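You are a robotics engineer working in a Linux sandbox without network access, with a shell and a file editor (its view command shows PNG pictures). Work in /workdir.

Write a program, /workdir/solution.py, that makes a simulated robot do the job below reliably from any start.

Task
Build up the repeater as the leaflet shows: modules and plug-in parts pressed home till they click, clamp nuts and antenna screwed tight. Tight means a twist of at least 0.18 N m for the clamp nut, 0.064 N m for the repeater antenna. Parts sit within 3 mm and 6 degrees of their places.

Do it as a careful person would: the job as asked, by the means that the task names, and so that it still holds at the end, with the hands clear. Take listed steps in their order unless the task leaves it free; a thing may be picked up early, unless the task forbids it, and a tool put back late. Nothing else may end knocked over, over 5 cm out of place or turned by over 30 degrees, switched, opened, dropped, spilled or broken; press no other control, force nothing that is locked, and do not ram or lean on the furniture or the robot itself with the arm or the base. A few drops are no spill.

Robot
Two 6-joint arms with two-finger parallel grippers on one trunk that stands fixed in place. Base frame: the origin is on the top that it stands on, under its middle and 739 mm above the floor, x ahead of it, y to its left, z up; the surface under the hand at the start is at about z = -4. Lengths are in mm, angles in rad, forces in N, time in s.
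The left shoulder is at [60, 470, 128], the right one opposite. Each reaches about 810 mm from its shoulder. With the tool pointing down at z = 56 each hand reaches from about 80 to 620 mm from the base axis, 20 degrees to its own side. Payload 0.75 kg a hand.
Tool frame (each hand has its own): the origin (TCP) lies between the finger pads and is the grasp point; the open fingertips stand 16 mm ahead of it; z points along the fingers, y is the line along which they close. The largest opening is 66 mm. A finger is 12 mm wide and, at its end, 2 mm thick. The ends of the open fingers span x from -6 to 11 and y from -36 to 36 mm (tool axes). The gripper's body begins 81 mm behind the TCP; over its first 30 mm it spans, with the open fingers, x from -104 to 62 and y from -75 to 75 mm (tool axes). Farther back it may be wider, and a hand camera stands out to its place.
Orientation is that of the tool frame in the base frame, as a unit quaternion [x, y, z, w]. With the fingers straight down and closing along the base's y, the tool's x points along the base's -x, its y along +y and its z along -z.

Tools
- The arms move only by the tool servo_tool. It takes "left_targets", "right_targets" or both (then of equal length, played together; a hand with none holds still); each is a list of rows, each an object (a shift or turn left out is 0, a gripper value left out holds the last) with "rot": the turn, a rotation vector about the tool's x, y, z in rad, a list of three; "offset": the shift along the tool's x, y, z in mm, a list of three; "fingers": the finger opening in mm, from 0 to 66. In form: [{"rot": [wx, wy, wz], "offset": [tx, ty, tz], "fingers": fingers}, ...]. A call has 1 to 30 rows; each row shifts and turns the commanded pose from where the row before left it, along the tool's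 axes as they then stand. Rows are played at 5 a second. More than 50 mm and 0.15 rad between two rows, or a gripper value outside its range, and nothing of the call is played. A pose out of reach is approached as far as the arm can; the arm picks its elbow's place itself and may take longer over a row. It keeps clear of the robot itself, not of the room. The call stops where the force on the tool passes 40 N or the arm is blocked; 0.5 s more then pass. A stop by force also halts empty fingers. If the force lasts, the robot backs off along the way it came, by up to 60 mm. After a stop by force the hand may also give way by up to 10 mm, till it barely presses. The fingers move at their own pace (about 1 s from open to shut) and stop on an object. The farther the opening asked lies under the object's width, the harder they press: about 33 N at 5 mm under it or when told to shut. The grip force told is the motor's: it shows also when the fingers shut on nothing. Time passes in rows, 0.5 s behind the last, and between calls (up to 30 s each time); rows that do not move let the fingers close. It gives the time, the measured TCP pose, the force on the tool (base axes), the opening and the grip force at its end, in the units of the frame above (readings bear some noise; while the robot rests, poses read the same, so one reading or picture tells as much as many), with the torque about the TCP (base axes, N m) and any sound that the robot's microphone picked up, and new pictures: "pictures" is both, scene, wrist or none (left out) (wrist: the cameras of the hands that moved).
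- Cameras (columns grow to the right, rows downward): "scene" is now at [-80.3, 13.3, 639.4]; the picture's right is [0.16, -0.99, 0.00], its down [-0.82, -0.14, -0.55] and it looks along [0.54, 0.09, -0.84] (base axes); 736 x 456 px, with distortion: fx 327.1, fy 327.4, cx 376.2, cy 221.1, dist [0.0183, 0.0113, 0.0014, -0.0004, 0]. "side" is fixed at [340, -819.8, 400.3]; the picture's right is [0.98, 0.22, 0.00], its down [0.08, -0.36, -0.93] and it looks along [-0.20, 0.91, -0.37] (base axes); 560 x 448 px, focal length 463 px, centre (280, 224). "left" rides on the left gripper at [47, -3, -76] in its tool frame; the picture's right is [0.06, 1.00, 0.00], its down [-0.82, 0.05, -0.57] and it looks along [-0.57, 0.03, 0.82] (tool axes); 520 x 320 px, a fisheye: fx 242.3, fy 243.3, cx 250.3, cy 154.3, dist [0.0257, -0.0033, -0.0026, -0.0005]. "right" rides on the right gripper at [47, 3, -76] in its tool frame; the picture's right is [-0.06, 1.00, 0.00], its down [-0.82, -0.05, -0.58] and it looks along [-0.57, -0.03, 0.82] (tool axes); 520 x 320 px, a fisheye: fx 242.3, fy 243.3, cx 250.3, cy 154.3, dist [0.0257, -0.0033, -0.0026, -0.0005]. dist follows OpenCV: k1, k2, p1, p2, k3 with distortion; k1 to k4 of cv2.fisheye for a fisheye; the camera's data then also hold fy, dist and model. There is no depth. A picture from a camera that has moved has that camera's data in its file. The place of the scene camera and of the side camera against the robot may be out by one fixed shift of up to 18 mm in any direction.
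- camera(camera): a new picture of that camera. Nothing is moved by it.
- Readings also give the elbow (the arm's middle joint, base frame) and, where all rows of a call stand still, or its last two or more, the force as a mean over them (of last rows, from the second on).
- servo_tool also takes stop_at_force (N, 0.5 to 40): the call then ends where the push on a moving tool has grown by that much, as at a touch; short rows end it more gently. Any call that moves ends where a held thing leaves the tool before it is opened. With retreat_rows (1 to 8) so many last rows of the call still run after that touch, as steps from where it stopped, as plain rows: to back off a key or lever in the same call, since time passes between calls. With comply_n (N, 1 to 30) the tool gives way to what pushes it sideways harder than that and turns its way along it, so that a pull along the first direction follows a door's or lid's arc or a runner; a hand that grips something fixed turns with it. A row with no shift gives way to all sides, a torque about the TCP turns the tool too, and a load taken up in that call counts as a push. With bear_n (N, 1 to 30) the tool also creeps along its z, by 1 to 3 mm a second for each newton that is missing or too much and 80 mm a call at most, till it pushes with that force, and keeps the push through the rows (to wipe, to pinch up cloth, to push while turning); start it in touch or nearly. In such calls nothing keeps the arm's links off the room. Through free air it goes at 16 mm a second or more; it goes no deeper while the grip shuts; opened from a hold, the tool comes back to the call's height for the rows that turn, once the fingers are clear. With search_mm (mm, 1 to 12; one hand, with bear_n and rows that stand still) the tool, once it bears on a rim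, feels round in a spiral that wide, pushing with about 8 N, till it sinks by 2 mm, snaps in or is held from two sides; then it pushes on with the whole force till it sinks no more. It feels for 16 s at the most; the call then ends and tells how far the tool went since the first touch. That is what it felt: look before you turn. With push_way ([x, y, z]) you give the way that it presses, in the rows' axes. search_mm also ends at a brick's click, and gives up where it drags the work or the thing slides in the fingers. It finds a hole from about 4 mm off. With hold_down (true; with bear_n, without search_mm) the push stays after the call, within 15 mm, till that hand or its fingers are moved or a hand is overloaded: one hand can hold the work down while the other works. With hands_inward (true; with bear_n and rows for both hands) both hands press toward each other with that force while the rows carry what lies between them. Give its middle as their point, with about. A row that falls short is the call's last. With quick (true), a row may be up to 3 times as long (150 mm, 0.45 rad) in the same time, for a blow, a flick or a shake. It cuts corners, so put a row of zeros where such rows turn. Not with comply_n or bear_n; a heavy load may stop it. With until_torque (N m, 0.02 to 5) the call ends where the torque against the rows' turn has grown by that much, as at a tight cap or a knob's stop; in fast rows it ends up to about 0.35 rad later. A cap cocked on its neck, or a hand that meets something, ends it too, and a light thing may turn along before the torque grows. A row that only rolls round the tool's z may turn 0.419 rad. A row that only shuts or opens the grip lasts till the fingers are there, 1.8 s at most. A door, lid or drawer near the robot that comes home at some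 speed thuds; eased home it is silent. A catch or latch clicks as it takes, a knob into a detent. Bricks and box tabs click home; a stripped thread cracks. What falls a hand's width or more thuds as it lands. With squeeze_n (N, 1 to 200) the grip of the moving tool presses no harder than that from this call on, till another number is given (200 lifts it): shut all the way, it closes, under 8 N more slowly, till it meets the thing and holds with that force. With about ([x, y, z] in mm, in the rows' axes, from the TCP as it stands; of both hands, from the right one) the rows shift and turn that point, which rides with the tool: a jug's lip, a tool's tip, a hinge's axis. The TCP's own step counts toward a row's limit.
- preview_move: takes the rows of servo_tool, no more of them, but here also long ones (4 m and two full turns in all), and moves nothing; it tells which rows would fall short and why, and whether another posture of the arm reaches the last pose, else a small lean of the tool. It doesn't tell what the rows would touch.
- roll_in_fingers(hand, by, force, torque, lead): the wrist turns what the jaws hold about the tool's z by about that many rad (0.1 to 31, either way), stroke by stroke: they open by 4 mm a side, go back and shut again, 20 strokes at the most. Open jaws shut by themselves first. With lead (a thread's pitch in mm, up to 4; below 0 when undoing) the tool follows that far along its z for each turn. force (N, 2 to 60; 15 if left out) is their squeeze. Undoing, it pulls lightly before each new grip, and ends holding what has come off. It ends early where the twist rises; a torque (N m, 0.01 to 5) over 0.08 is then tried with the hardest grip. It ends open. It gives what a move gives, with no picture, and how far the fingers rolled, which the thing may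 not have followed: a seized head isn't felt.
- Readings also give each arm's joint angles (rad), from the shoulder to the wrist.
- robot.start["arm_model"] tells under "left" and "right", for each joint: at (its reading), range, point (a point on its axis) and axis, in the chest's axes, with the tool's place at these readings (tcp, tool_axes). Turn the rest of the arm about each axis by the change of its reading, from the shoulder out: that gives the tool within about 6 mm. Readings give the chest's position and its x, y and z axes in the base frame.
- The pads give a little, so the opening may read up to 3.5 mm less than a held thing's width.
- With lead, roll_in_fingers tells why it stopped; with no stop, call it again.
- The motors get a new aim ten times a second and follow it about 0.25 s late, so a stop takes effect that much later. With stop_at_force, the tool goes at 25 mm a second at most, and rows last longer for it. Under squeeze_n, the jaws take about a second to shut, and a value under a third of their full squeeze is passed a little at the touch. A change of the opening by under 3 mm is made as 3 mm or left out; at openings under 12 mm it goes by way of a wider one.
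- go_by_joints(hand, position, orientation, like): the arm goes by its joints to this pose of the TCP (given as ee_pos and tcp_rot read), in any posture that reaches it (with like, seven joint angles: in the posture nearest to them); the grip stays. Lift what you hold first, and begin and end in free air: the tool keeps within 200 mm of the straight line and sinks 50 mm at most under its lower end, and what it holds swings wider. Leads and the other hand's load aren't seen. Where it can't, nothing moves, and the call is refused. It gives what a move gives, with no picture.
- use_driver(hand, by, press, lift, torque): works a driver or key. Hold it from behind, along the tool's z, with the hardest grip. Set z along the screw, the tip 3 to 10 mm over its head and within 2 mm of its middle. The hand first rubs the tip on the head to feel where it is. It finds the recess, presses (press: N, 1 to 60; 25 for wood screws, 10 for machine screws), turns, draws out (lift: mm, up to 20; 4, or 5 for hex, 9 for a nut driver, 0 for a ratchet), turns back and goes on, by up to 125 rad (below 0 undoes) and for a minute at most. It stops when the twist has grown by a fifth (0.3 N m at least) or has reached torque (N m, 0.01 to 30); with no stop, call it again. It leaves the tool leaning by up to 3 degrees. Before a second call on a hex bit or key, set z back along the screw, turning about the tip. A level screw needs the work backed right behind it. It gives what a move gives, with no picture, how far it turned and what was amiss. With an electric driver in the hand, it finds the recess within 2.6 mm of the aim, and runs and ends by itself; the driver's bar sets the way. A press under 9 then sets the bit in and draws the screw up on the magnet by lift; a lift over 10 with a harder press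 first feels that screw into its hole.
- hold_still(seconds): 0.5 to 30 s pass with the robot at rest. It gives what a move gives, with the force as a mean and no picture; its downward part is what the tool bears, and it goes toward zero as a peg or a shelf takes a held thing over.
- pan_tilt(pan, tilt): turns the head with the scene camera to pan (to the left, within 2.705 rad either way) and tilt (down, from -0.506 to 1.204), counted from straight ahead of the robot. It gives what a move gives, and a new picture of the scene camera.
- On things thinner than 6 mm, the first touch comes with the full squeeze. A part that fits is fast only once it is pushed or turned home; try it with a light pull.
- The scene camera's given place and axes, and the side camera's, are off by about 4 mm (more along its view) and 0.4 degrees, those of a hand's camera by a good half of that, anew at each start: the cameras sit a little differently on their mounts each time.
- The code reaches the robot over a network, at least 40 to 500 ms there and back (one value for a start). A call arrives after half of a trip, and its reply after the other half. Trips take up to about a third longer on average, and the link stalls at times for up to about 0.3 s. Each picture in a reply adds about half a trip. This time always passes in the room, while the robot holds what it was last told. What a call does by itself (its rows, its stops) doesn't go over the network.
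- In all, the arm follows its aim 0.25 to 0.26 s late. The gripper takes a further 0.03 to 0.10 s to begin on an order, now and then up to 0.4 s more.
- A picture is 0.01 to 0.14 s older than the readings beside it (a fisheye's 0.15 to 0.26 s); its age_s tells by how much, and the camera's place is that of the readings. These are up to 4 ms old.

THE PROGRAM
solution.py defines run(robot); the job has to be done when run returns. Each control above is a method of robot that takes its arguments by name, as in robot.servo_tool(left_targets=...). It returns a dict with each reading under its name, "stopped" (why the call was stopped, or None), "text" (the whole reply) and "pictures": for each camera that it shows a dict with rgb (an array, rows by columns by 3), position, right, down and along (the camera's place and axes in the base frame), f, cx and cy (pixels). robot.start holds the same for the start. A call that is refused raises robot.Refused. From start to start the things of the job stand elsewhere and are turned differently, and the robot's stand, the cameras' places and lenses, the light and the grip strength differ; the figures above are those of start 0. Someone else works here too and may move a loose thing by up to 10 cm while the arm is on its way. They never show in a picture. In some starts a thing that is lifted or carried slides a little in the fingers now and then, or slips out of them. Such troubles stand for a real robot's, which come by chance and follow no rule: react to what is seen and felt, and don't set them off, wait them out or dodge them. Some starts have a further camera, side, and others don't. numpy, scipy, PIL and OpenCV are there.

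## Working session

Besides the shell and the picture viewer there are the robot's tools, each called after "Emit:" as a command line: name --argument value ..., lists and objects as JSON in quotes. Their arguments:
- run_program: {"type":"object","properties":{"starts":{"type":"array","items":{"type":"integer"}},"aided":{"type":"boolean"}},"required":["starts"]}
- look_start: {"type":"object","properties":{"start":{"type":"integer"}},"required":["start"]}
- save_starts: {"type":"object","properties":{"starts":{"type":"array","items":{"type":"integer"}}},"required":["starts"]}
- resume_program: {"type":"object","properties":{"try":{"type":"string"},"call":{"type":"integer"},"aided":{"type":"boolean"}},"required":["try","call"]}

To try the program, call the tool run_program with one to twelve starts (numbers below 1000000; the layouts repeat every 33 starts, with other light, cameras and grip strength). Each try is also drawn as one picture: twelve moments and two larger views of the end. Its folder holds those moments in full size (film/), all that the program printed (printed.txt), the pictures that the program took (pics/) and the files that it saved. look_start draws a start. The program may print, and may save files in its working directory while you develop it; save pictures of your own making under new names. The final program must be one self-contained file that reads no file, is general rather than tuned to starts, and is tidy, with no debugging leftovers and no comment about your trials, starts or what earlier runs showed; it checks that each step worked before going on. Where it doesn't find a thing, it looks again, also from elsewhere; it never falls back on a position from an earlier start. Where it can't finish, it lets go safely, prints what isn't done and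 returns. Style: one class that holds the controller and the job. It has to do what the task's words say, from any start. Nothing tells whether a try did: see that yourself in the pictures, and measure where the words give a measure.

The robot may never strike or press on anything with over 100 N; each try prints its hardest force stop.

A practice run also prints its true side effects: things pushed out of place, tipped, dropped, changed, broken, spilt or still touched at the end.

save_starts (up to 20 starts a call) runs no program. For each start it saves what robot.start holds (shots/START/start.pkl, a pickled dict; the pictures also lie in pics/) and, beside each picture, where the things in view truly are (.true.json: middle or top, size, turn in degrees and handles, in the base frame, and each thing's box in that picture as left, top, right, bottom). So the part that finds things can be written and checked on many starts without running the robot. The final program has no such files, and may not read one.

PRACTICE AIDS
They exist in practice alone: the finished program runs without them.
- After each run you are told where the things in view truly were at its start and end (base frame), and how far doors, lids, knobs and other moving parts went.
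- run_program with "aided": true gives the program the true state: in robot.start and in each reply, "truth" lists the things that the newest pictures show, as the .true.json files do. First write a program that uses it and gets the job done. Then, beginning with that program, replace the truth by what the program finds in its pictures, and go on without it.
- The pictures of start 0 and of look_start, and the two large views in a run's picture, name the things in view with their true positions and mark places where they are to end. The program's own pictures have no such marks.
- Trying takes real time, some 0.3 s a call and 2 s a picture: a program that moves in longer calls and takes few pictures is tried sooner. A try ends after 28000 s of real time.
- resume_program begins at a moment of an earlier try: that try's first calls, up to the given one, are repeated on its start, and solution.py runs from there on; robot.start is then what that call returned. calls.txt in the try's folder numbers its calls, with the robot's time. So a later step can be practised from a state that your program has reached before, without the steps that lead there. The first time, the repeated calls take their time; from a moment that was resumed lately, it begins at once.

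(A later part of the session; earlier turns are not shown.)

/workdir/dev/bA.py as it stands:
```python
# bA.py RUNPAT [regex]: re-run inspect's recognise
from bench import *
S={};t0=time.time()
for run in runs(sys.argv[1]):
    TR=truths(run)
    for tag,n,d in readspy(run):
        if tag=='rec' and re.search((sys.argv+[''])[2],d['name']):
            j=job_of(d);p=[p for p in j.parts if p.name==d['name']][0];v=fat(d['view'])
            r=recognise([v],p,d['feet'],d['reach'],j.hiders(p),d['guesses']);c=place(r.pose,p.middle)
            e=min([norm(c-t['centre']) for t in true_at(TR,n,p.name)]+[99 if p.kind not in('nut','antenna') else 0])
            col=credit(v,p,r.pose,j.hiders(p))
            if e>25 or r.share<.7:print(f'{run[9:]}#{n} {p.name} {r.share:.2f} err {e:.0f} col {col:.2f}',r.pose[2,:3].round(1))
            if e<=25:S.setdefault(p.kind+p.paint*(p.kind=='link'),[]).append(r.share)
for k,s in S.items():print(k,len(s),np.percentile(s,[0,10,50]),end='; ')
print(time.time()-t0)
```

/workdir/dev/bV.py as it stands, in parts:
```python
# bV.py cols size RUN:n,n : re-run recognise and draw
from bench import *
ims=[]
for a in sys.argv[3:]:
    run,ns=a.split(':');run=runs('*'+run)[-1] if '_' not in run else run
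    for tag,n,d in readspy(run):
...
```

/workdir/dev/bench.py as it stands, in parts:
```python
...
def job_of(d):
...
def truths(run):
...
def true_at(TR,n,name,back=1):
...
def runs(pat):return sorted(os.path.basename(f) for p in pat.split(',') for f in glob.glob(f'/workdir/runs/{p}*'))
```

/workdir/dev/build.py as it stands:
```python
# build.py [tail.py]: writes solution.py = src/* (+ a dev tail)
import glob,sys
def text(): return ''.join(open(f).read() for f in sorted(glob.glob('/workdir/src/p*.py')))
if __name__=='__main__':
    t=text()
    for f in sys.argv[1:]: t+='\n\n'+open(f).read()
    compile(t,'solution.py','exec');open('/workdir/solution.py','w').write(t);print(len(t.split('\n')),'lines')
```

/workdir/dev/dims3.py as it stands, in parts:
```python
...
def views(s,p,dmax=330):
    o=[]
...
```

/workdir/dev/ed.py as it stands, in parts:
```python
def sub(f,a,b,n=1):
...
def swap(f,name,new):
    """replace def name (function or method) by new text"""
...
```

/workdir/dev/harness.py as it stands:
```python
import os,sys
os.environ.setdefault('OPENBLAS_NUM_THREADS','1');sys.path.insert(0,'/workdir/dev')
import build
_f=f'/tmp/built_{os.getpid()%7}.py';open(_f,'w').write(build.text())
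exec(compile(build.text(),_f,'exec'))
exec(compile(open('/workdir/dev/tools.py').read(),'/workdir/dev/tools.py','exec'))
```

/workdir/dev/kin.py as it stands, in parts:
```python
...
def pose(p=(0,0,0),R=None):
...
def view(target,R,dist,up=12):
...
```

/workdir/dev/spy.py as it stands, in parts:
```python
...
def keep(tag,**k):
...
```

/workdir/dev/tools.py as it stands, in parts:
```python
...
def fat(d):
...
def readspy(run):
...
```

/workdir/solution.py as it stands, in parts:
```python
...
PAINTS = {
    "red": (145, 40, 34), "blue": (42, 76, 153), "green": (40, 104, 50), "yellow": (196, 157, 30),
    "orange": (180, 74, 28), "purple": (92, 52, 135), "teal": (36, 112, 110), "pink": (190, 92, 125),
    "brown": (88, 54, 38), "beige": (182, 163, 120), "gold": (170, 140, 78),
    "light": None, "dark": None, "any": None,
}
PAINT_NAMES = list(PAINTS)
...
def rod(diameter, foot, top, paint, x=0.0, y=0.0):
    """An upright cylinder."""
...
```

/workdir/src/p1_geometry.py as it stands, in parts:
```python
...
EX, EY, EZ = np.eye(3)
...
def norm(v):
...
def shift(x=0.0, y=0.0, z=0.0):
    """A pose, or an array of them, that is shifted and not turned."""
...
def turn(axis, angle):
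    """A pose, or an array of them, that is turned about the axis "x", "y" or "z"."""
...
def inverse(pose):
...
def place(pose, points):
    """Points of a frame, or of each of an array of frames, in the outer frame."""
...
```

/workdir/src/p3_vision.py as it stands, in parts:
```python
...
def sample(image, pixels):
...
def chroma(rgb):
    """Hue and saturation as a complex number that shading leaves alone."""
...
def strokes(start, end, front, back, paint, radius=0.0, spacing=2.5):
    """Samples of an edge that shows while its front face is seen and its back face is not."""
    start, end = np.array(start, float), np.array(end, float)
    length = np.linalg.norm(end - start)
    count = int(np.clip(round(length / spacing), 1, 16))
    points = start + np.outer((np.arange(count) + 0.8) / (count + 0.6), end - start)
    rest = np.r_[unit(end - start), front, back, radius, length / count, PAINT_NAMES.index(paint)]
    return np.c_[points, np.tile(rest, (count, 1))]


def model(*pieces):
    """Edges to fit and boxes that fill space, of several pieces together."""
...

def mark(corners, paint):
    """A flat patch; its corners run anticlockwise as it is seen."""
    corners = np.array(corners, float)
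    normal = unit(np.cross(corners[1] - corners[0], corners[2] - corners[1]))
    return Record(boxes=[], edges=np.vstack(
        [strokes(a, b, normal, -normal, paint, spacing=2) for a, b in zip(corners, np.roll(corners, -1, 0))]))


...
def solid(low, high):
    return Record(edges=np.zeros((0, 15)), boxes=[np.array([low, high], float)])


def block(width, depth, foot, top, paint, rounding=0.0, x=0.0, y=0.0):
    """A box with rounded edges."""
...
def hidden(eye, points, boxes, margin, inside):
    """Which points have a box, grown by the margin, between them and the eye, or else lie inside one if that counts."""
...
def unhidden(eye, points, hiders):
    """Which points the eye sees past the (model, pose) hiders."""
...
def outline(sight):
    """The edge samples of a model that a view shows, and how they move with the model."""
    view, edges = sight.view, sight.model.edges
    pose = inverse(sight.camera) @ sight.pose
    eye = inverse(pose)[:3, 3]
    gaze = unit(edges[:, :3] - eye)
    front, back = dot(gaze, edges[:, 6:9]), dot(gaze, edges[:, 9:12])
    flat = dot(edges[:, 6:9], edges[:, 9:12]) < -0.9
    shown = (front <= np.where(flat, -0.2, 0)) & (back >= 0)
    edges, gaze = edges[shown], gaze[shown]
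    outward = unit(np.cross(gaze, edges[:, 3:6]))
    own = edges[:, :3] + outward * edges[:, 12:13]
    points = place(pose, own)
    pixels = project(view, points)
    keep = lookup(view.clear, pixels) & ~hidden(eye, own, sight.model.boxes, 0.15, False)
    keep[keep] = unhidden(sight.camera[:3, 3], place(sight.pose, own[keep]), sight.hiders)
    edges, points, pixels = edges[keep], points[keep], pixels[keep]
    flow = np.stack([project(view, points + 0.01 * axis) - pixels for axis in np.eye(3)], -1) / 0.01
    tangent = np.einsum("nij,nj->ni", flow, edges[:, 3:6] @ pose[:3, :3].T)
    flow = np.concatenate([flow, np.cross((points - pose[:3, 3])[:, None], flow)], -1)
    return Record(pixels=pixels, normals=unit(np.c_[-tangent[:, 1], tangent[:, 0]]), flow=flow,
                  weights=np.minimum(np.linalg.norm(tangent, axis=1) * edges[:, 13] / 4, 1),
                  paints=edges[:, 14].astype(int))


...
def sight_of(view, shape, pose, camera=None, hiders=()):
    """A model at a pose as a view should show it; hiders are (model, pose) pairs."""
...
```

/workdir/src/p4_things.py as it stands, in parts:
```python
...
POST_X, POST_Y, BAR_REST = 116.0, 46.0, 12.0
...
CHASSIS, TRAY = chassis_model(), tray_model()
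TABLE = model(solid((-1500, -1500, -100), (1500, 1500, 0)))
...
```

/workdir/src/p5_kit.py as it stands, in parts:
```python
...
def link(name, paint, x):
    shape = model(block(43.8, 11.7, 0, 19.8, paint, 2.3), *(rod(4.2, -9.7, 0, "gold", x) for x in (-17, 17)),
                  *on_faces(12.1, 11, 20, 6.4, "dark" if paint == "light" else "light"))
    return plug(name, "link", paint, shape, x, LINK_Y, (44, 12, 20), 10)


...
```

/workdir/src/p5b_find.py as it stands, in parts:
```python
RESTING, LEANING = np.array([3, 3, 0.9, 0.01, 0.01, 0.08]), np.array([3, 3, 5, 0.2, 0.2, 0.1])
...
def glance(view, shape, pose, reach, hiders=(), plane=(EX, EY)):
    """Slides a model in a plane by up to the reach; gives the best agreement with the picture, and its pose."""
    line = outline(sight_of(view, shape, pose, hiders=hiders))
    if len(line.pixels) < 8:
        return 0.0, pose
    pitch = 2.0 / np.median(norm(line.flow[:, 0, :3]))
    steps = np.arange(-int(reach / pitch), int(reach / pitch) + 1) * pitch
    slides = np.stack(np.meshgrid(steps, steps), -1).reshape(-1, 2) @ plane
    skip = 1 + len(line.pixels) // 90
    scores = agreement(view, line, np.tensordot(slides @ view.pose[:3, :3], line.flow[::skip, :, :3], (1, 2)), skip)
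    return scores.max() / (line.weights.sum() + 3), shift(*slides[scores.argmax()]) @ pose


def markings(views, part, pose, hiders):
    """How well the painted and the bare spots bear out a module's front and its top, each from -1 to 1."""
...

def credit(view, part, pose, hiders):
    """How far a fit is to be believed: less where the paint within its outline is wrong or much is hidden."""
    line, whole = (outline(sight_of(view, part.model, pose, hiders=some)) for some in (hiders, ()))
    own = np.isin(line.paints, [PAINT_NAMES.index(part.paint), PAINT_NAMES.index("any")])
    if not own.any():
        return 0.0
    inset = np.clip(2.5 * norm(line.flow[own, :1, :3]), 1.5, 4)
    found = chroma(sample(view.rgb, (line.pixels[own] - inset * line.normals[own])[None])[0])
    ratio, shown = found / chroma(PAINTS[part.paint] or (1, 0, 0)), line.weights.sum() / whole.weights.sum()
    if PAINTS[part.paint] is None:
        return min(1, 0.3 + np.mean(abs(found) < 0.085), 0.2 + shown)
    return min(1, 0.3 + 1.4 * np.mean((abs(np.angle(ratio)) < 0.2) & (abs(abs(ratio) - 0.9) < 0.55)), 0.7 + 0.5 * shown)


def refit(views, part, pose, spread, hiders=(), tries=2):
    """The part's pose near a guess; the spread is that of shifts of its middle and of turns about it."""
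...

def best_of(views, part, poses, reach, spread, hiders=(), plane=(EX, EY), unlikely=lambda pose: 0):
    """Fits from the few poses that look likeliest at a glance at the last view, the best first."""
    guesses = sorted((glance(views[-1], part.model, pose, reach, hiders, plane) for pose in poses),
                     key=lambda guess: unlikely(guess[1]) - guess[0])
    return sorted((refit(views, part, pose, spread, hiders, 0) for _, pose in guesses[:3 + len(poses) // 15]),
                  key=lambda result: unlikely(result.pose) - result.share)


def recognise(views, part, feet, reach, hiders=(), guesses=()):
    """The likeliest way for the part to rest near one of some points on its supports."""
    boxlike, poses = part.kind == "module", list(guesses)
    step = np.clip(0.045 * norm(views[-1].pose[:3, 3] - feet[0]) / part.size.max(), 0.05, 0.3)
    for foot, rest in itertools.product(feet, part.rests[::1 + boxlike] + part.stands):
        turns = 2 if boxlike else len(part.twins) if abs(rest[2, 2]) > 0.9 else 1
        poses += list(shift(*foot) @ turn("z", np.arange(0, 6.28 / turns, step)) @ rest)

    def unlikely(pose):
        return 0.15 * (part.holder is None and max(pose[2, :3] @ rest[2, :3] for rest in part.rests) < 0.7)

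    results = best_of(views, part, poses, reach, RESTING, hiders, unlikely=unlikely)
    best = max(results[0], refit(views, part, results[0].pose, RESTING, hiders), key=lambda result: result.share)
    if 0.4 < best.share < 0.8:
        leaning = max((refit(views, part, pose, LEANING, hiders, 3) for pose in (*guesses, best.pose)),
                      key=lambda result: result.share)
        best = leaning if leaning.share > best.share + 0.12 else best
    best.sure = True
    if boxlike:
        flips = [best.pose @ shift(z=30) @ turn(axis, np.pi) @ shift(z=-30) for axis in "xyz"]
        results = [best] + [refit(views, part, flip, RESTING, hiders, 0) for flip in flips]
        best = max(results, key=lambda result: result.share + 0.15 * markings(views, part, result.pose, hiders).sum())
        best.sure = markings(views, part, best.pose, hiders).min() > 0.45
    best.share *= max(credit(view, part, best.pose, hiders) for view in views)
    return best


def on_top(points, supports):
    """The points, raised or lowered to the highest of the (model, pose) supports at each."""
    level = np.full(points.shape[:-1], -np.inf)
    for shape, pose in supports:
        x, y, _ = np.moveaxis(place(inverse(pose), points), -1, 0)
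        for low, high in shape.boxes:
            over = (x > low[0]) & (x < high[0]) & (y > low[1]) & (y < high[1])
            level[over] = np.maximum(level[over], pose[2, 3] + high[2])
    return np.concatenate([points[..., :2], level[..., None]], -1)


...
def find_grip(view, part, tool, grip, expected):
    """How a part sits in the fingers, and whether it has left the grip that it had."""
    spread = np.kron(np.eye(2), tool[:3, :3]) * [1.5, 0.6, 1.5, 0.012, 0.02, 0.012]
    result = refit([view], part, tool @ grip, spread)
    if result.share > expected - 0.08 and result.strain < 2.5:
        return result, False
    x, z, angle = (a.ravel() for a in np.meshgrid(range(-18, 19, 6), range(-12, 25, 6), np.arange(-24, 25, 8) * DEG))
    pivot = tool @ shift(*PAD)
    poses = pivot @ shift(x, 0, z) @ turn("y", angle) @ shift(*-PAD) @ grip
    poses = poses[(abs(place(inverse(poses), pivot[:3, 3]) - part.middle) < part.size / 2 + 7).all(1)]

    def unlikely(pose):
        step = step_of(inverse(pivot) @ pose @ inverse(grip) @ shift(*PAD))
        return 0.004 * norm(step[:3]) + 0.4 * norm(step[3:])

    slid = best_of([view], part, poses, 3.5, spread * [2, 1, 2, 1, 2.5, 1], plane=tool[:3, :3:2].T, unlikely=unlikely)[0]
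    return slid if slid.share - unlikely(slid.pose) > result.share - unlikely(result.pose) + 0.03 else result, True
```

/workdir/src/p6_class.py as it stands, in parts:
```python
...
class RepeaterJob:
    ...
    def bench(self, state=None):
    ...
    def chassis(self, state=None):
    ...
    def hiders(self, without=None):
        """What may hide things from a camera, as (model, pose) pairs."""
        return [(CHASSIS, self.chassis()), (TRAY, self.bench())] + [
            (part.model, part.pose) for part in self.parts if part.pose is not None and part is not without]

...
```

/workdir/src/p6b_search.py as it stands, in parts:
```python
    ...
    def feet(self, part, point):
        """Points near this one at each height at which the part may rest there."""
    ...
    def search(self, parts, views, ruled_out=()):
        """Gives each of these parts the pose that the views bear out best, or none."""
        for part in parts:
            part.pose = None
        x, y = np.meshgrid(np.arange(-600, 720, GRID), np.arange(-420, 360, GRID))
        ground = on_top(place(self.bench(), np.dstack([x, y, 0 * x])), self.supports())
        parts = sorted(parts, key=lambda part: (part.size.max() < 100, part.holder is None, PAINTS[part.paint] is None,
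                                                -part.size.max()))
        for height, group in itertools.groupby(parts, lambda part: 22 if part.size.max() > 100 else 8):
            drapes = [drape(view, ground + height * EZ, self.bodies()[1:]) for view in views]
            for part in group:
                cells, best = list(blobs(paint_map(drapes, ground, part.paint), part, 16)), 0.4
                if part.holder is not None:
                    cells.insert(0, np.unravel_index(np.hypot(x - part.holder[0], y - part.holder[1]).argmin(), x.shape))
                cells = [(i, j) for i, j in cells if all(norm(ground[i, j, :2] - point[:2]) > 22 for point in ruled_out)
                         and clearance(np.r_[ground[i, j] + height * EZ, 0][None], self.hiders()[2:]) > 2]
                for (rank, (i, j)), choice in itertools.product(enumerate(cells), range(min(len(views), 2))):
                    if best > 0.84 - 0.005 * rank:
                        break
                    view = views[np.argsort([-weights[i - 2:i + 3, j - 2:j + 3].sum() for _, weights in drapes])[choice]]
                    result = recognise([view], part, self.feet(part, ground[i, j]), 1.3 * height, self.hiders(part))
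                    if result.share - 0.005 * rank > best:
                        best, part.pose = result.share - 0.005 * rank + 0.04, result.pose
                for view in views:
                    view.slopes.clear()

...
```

View /workdir/v/a.png

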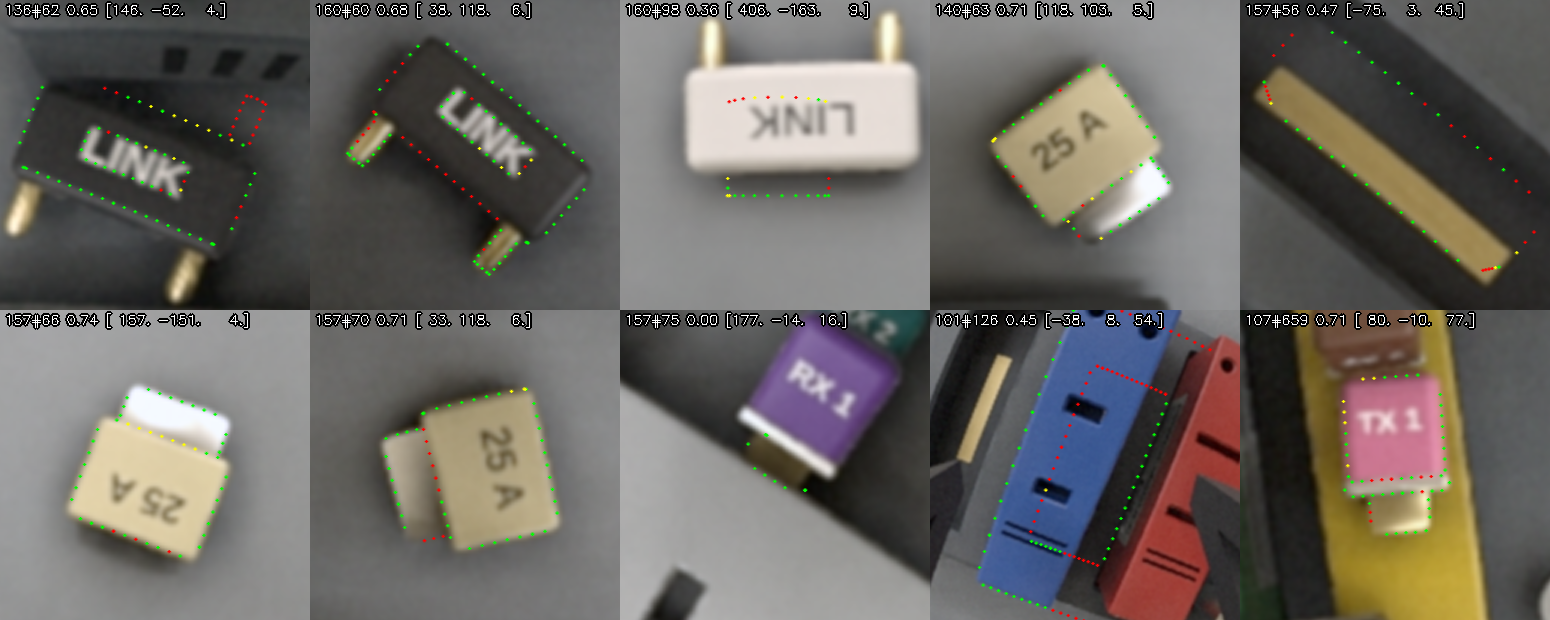

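```bash
cd /workdir/dev && python - <<'EOF'
from ed import *
sub('p3','''    keep[keep] = unhidden(sight.camera[:3, 3], place(sight.pose, own[keep]), sight.hiders)
''','''    whole = edges[keep, 13].sum()
    keep[keep] = unhidden(sight.camera[:3, 3], place(sight.pose, own[keep]), sight.hiders)
''')
sub('p3','paints=edges[:, 14].astype(int))','paints=edges[:, 14].astype(int), unhidden=edges[:, 13].sum() / (whole + 1e-9))')
sub('p5b','return scores.max() / (line.weights.sum() + 3),','return scores.max() / (line.weights.sum() + 3) * line.unhidden ** 0.5,')
swap('p5b','credit','''
def credit(view, part, pose, hiders):
    """How far a fit is to be believed: less where the paint within its outline is wrong or much is hidden."""
    line = outline(sight_of(view, part.model, pose, hiders=hiders))
    own = np.isin(line.paints, [PAINT_NAMES.index(part.paint), PAINT_NAMES.index("any")])
    if not own.any():
        return 0.0
    inset = np.clip(2.5 * norm(line.flow[own, :1, :3]), 1.5, 4)
    found = chroma(sample(view.rgb, (line.pixels[own] - inset * line.normals[own])[None])[0])
    if PAINTS[part.paint] is None:
        return min(1, 0.3 + np.mean(abs(found) < 0.085)) * line.unhidden ** 0.6
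    ratio = found / chroma(PAINTS[part.paint])
    return min(1, 0.3 + 1.4 * np.mean((abs(np.angle(ratio)) < 0.2) & (abs(abs(ratio) - 0.9) < 0.55))) * line.unhidden ** 0.2
''')
swap('p5b','best_of','''
def best_of(views, part, poses, reach, spread, hiders=(), plane=(EX, EY), unlikely=lambda pose: 0):
    """Fits from the few poses that look likeliest at a glance at the last view."""
    guesses = sorted((glance(views[-1], part.model, pose, reach, hiders, plane) for pose in poses),
                     key=lambda guess: unlikely(guess[1]) - guess[0])
    return [refit(views, part, pose, spread, hiders, 0) for _, pose in guesses[:3 + len(poses) // 15]]
''')
swap('p5b','recognise','''
def recognise(views, part, feet, reach, hiders=(), guesses=()):
    """The likeliest way for the part to rest near one of some points on its supports, or near a guess."""
    boxlike, poses = part.kind == "module", []
    step = np.clip(0.045 * norm(views[-1].pose[:3, 3] - feet[0]) / part.size.max(), 0.05, 0.3)
    for foot, rest in itertools.product(feet, part.rests[::1 + boxlike] + part.stands):
        turns = 2 if boxlike else len(part.twins) if abs(rest[2, 2]) > 0.9 else 1
        poses += list(shift(*foot) @ turn("z", np.arange(0, 6.28 / turns, step)) @ rest)

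    def unlikely(pose):
        return 0.15 * (part.holder is None and max(pose[2, :3] @ rest[2, :3] for rest in part.rests) < 0.7)

    def merit(result):
        result.belief = result.share * max(credit(view, part, result.pose, hiders) for view in views)
        return result.belief - unlikely(result.pose)

    best = max(best_of(views, part, poses, reach, RESTING, hiders, unlikely=unlikely), key=merit)
    best = max(best, *(refit(views, part, pose, RESTING, hiders) for pose in (*guesses, best.pose)), key=merit)
    if 0.4 * (not guesses) < best.belief < 0.8:
        leaning = max((refit(views, part, pose, LEANING, hiders, 3) for pose in (*guesses, best.pose)), key=merit)
        best = leaning if leaning.belief > best.belief + 0.12 else best
    best.sure = True
    if boxlike:
        flips = [best.pose @ shift(z=30) @ turn(axis, np.pi) @ shift(z=-30) for axis in "xyz"]
        results = [best] + [refit(views, part, flip, RESTING, hiders, 0) for flip in flips]
        best = max(results, key=lambda result: merit(result) + 0.15 * markings(views, part, result.pose, hiders).sum())
        best.sure = markings(views, part, best.pose, hiders).min() > 0.45
    return best
''')
sub('p5b','''unlikely=unlikely)[0]
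''','''unlikely=unlikely)
    slid = max(slid, key=lambda result: result.share - unlikely(result.pose))
''')
sub('dev/bA.py','r.share','r.belief',0);sub('dev/bV.py','r.share','r.belief',0)
EOF
time python bV.py 5 310 136:62 157:74,75 017_start101:126 142:39
```

```text
real	0m6.615s
user	0m6.313s
sys	0m0.304s
```

View /workdir/v/a.png

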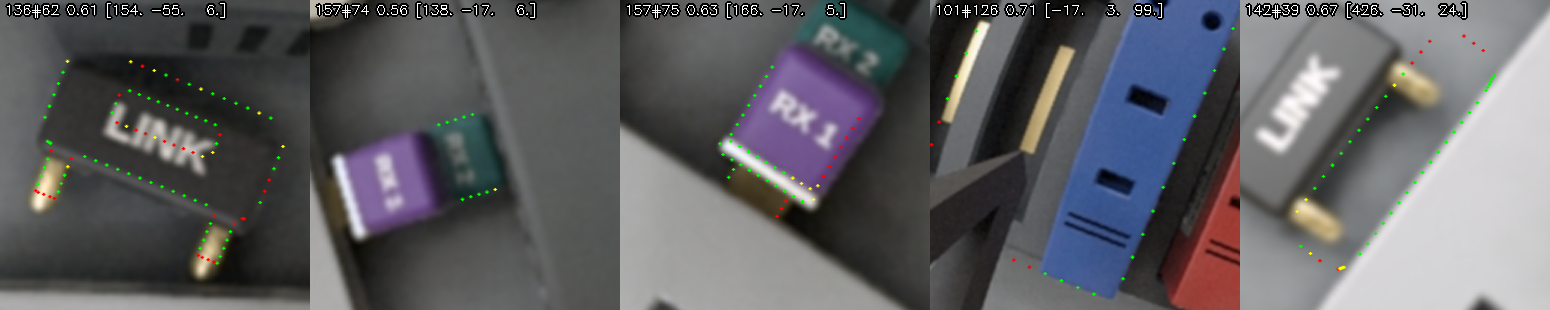

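```bash
cd /workdir/dev && python - <<'EOF'
from ed import *
sub('p3','length / count, PAINT_NAMES.index(paint)]','length / count, PAINT_NAMES.index(paint), 1]')
sub('p3','np.zeros((0, 15))','np.zeros((0, 16))')
sub('p3','weights=np.minimum(np.linalg.norm(tangent, axis=1) * edges[:, 13] / 4, 1),','weights=np.minimum(norm(tangent) * edges[:, 13] / 4, 1) * edges[:, 15],')
sub('p3','''def mark(corners, paint):''','''def weighted(piece, weight):
    """The piece, with edges that count more or less than others."""
    piece.edges[:, 15] = weight
    return piece


def mark(corners, paint):''')
sub('p5','''    shape = model(block(43.8, 11.7, 0, 19.8, paint, 2.3), *(rod(4.2, -9.7, 0, "gold", x) for x in (-17, 17)),
''','''    shape = model(weighted(block(43.8, 11.7, 0, 19.8, paint, 2.3), 0.5 if paint == "dark" else 1),
                  *(weighted(rod(4.2, -9.7, 0, "gold", x), 1.5) for x in (-17, 17)),
''')
sub('p5b','''    def merit(result):
        result.belief = result.share * max(credit(view, part, result.pose, hiders) for view in views)
''','''    def merit(result):
        result.belief = result.share * max(credit(view, part, result.pose, hiders) for view in views)
        result.belief *= 0.5 if floats(part, result.pose, hiders) else 1
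''')
sub('p5b','''def recognise(views''','''def floats(part, pose, supports):
    """Whether the part would fall from this pose, as nothing is near under its middle or under both its ends."""
    skin, middle = place(pose, part.balls[:, :3]), place(pose, part.middle)
    under = np.r_[middle + (skin - middle) * 0.9, [middle]]
    borne = skin[:, 2].min() - on_top(under, supports)[:, 2] < 6 + BAR_REST * (part.kind == "bar")
    return not (borne[-1] or (borne[:-1] & borne[-2::-1]).any())


def recognise(views''')
sub('p5b','''        x, y, _ = np.moveaxis(place(inverse(pose), points), -1, 0)
        for low, high in shape.boxes:
            over = (x > low[0]) & (x < high[0]) & (y > low[1]) & (y < high[1])
            level[over] = np.maximum(level[over], pose[2, 3] + high[2])
''','''        own, flat = place(inverse(pose), points), np.argsort(abs(pose[2, :3]))[:2]
        for box in shape.boxes:
            over = ((own[..., flat] > box[0, flat]) & (own[..., flat] < box[1, flat])).all(-1)
            level[over] = np.maximum(level[over], place(pose, box)[:, 2].max())
''')
sub('p6','''return [(CHASSIS, self.chassis()), (TRAY, self.bench())] + [''','''return [(CHASSIS, self.chassis()), (TRAY, self.bench()), (TABLE, shift(z=-3) @ self.bench())] + [''')
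EOF
time python bV.py 5 310 136:62 157:75 017_start101:126 142:39 160:60
```

```text
real	0m7.272s
user	0m6.939s
sys	0m0.320s
```

View /workdir/v/a.png

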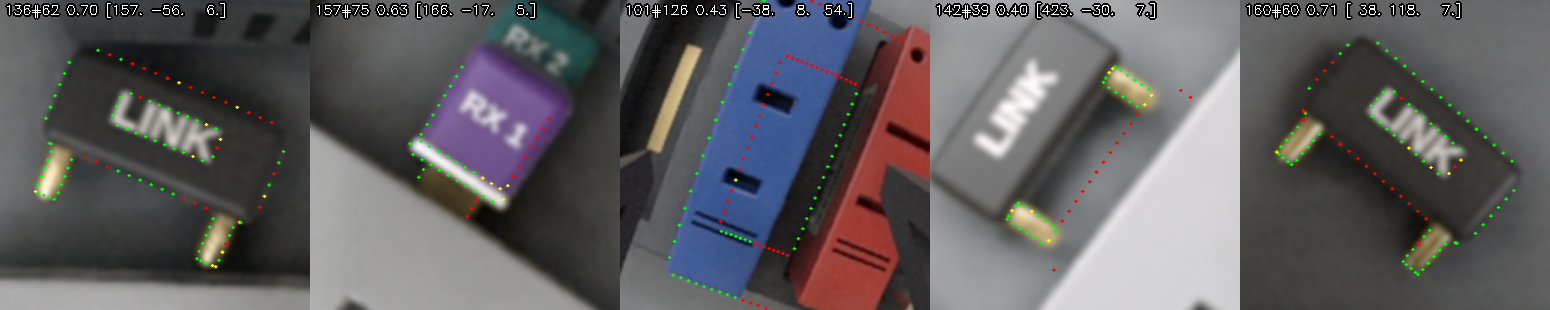

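```bash
cd /workdir/dev && python - <<'EOF'
from ed import *
sub('p6b','self.hiders()[2:]) > 2]','self.hiders()[3:]) > 2]')
sub('p6b','''                    if result.share - 0.005 * rank > best:
                        best, part.pose = result.share - 0.005 * rank + 0.04, result.pose''','''                    if result.belief - 0.005 * rank > best:
                        best, part.pose = result.belief - 0.005 * rank + 0.04, result.pose''')
EOF
cat > bB.py <<'EOF'
# bB.py RUNPAT : re-run the first search
from bench import *
import harness
c0=recognise;tried={}
def rec(views,part,*a):
    r=c0(views,part,*a);tried.setdefault(part.name,[]).append(r);return r
harness.recognise=rec
for run in runs(sys.argv[1]):
    TR=truths(run);tag,n,d=[e for e in readspy(run) if e[0]=='search'][0];j=job_of(d);tried.clear();t0=time.process_time()
    j.search(j.parts,[fat(v) for v in d['views']]);out=[]
    for p in j.parts:
        T=true_at(TR,n,p.name,99);R=tried.get(p.name,[]);err=lambda P:min([norm(place(P,p.middle)-t['centre']) for t in T] or [0])
        k=[i for i,r in enumerate(R) if r.pose is p.pose]
        if p.pose is None or err(p.pose)>25:out.append(f'MISS {p.name} '+' '.join(f'{r.belief:.2f}'[1:]+'*'*(r.pose is p.pose)+'T'*int(err(r.pose)<25) for r in R))
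        elif k[0]>5 or R[k[0]].belief<.72:out.append(f'{p.name} #{k[0]} {R[k[0]].belief:.2f}')
    print(run,f'{time.process_time()-t0:.0f}s',' | '.join(out),flush=True)
EOF
(python bB.py 018 > /tmp/b1.txt & python bB.py 017,012,007_start3 > /tmp/b2.txt; wait; cat /tmp/b1.txt /tmp/b2.txt)
```

```text
018_start136 12s 
018_start137 9s 
018_start138 13s squelch knob #0 0.71 | antenna #21 0.90
018_start139 11s 
018_start140 11s 
018_start142 10s 
018_start143 12s 
018_start157 12s teal crystal #0 0.50 | MISS purple crystal 
018_start160 14s squelch knob #14 0.79Traceback (most recent call last):
  File "/workdir/dev/bB.py", line 9, in <module>
    TR=truths(run);tag,n,d=[e for e in readspy(run) if e[0]=='search'][0];j=job_of(d);tried.clear();t0=time.process_time()
                                       ~~~~~~~^^^^^
  File "/workdir/dev/tools.py", line 63, in readspy
    f=open(f'/workdir/runs/{run}/spy.pkl','rb');L=[]
FileNotFoundError: [Errno 2] No such file or directory: '/workdir/runs/007_start3/spy.pkl'
```

```bash
cd /workdir && wc -l src/* dev/*.py
```

```text
    15 src/p0_head.py
    84 src/p1_geometry.py
   113 src/p2_arm.py
   365 src/p3_vision.py
    59 src/p4_things.py
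   154 src/p5_kit.py
   176 src/p5b_find.py
   301 src/p6_class.py
   113 src/p6b_search.py
    73 src/p7_plan.py
   206 src/p8_handle.py
    63 src/p9_job.py
    15 dev/bA.py
    16 dev/bB.py
    11 dev/bV.py
    34 dev/ba.py
    17 dev/bench.py
     7 dev/build.py
    21 dev/col.py
     1 dev/core.py
     9 dev/crop.py
    49 dev/dims.py
    23 dev/dims2.py
    31 dev/dims3.py
    28 dev/dims4.py
    36 dev/dyn.py
    28 dev/dyn2.py
    10 dev/dyn3.py
    15 dev/dyn4.py
    15 dev/ed.py
    21 dev/fake.py
    29 dev/fing.py
    46 dev/fing2.py
    35 dev/fing3.py
    37 dev/geo.py
    55 dev/geo1.py
    15 dev/geo2.py
    15 dev/geo3.py
    64 dev/geo4.py
     6 dev/harness.py
    81 dev/kin.py
    13 dev/kin1.py
    49 dev/kin2.py
    15 dev/kin3.py
    25 dev/lag.py
    12 dev/mont.py
    16 dev/ortho.py
     9 dev/ov.py
    10 dev/pics.py
    19 dev/plot.py
    10 dev/recs.py
    90 dev/spy.py
    20 dev/sum.py
    17 dev/t1.py
    20 dev/t10.py
    18 dev/t11.py
    12 dev/t12.py
     4 dev/t13.py
    10 dev/t14.py
     6 dev/t15.py
    13 dev/t16.py
    19 dev/t17.py
    18 dev/t18.py
     5 dev/t19.py
    15 dev/t2.py
    13 dev/t20.py
    16 dev/t21.py
    28 dev/t3.py
    11 dev/t4.py
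    13 dev/t5.py
    19 dev/t6.py
    11 dev/t7.py
     9 dev/t8.py
    12 dev/t9.py
    66 dev/tools.py
    10 dev/x1.py
     5 dev/x2.py
    29 dev/x3.py
    11 dev/zoom.py
  3190 total
```

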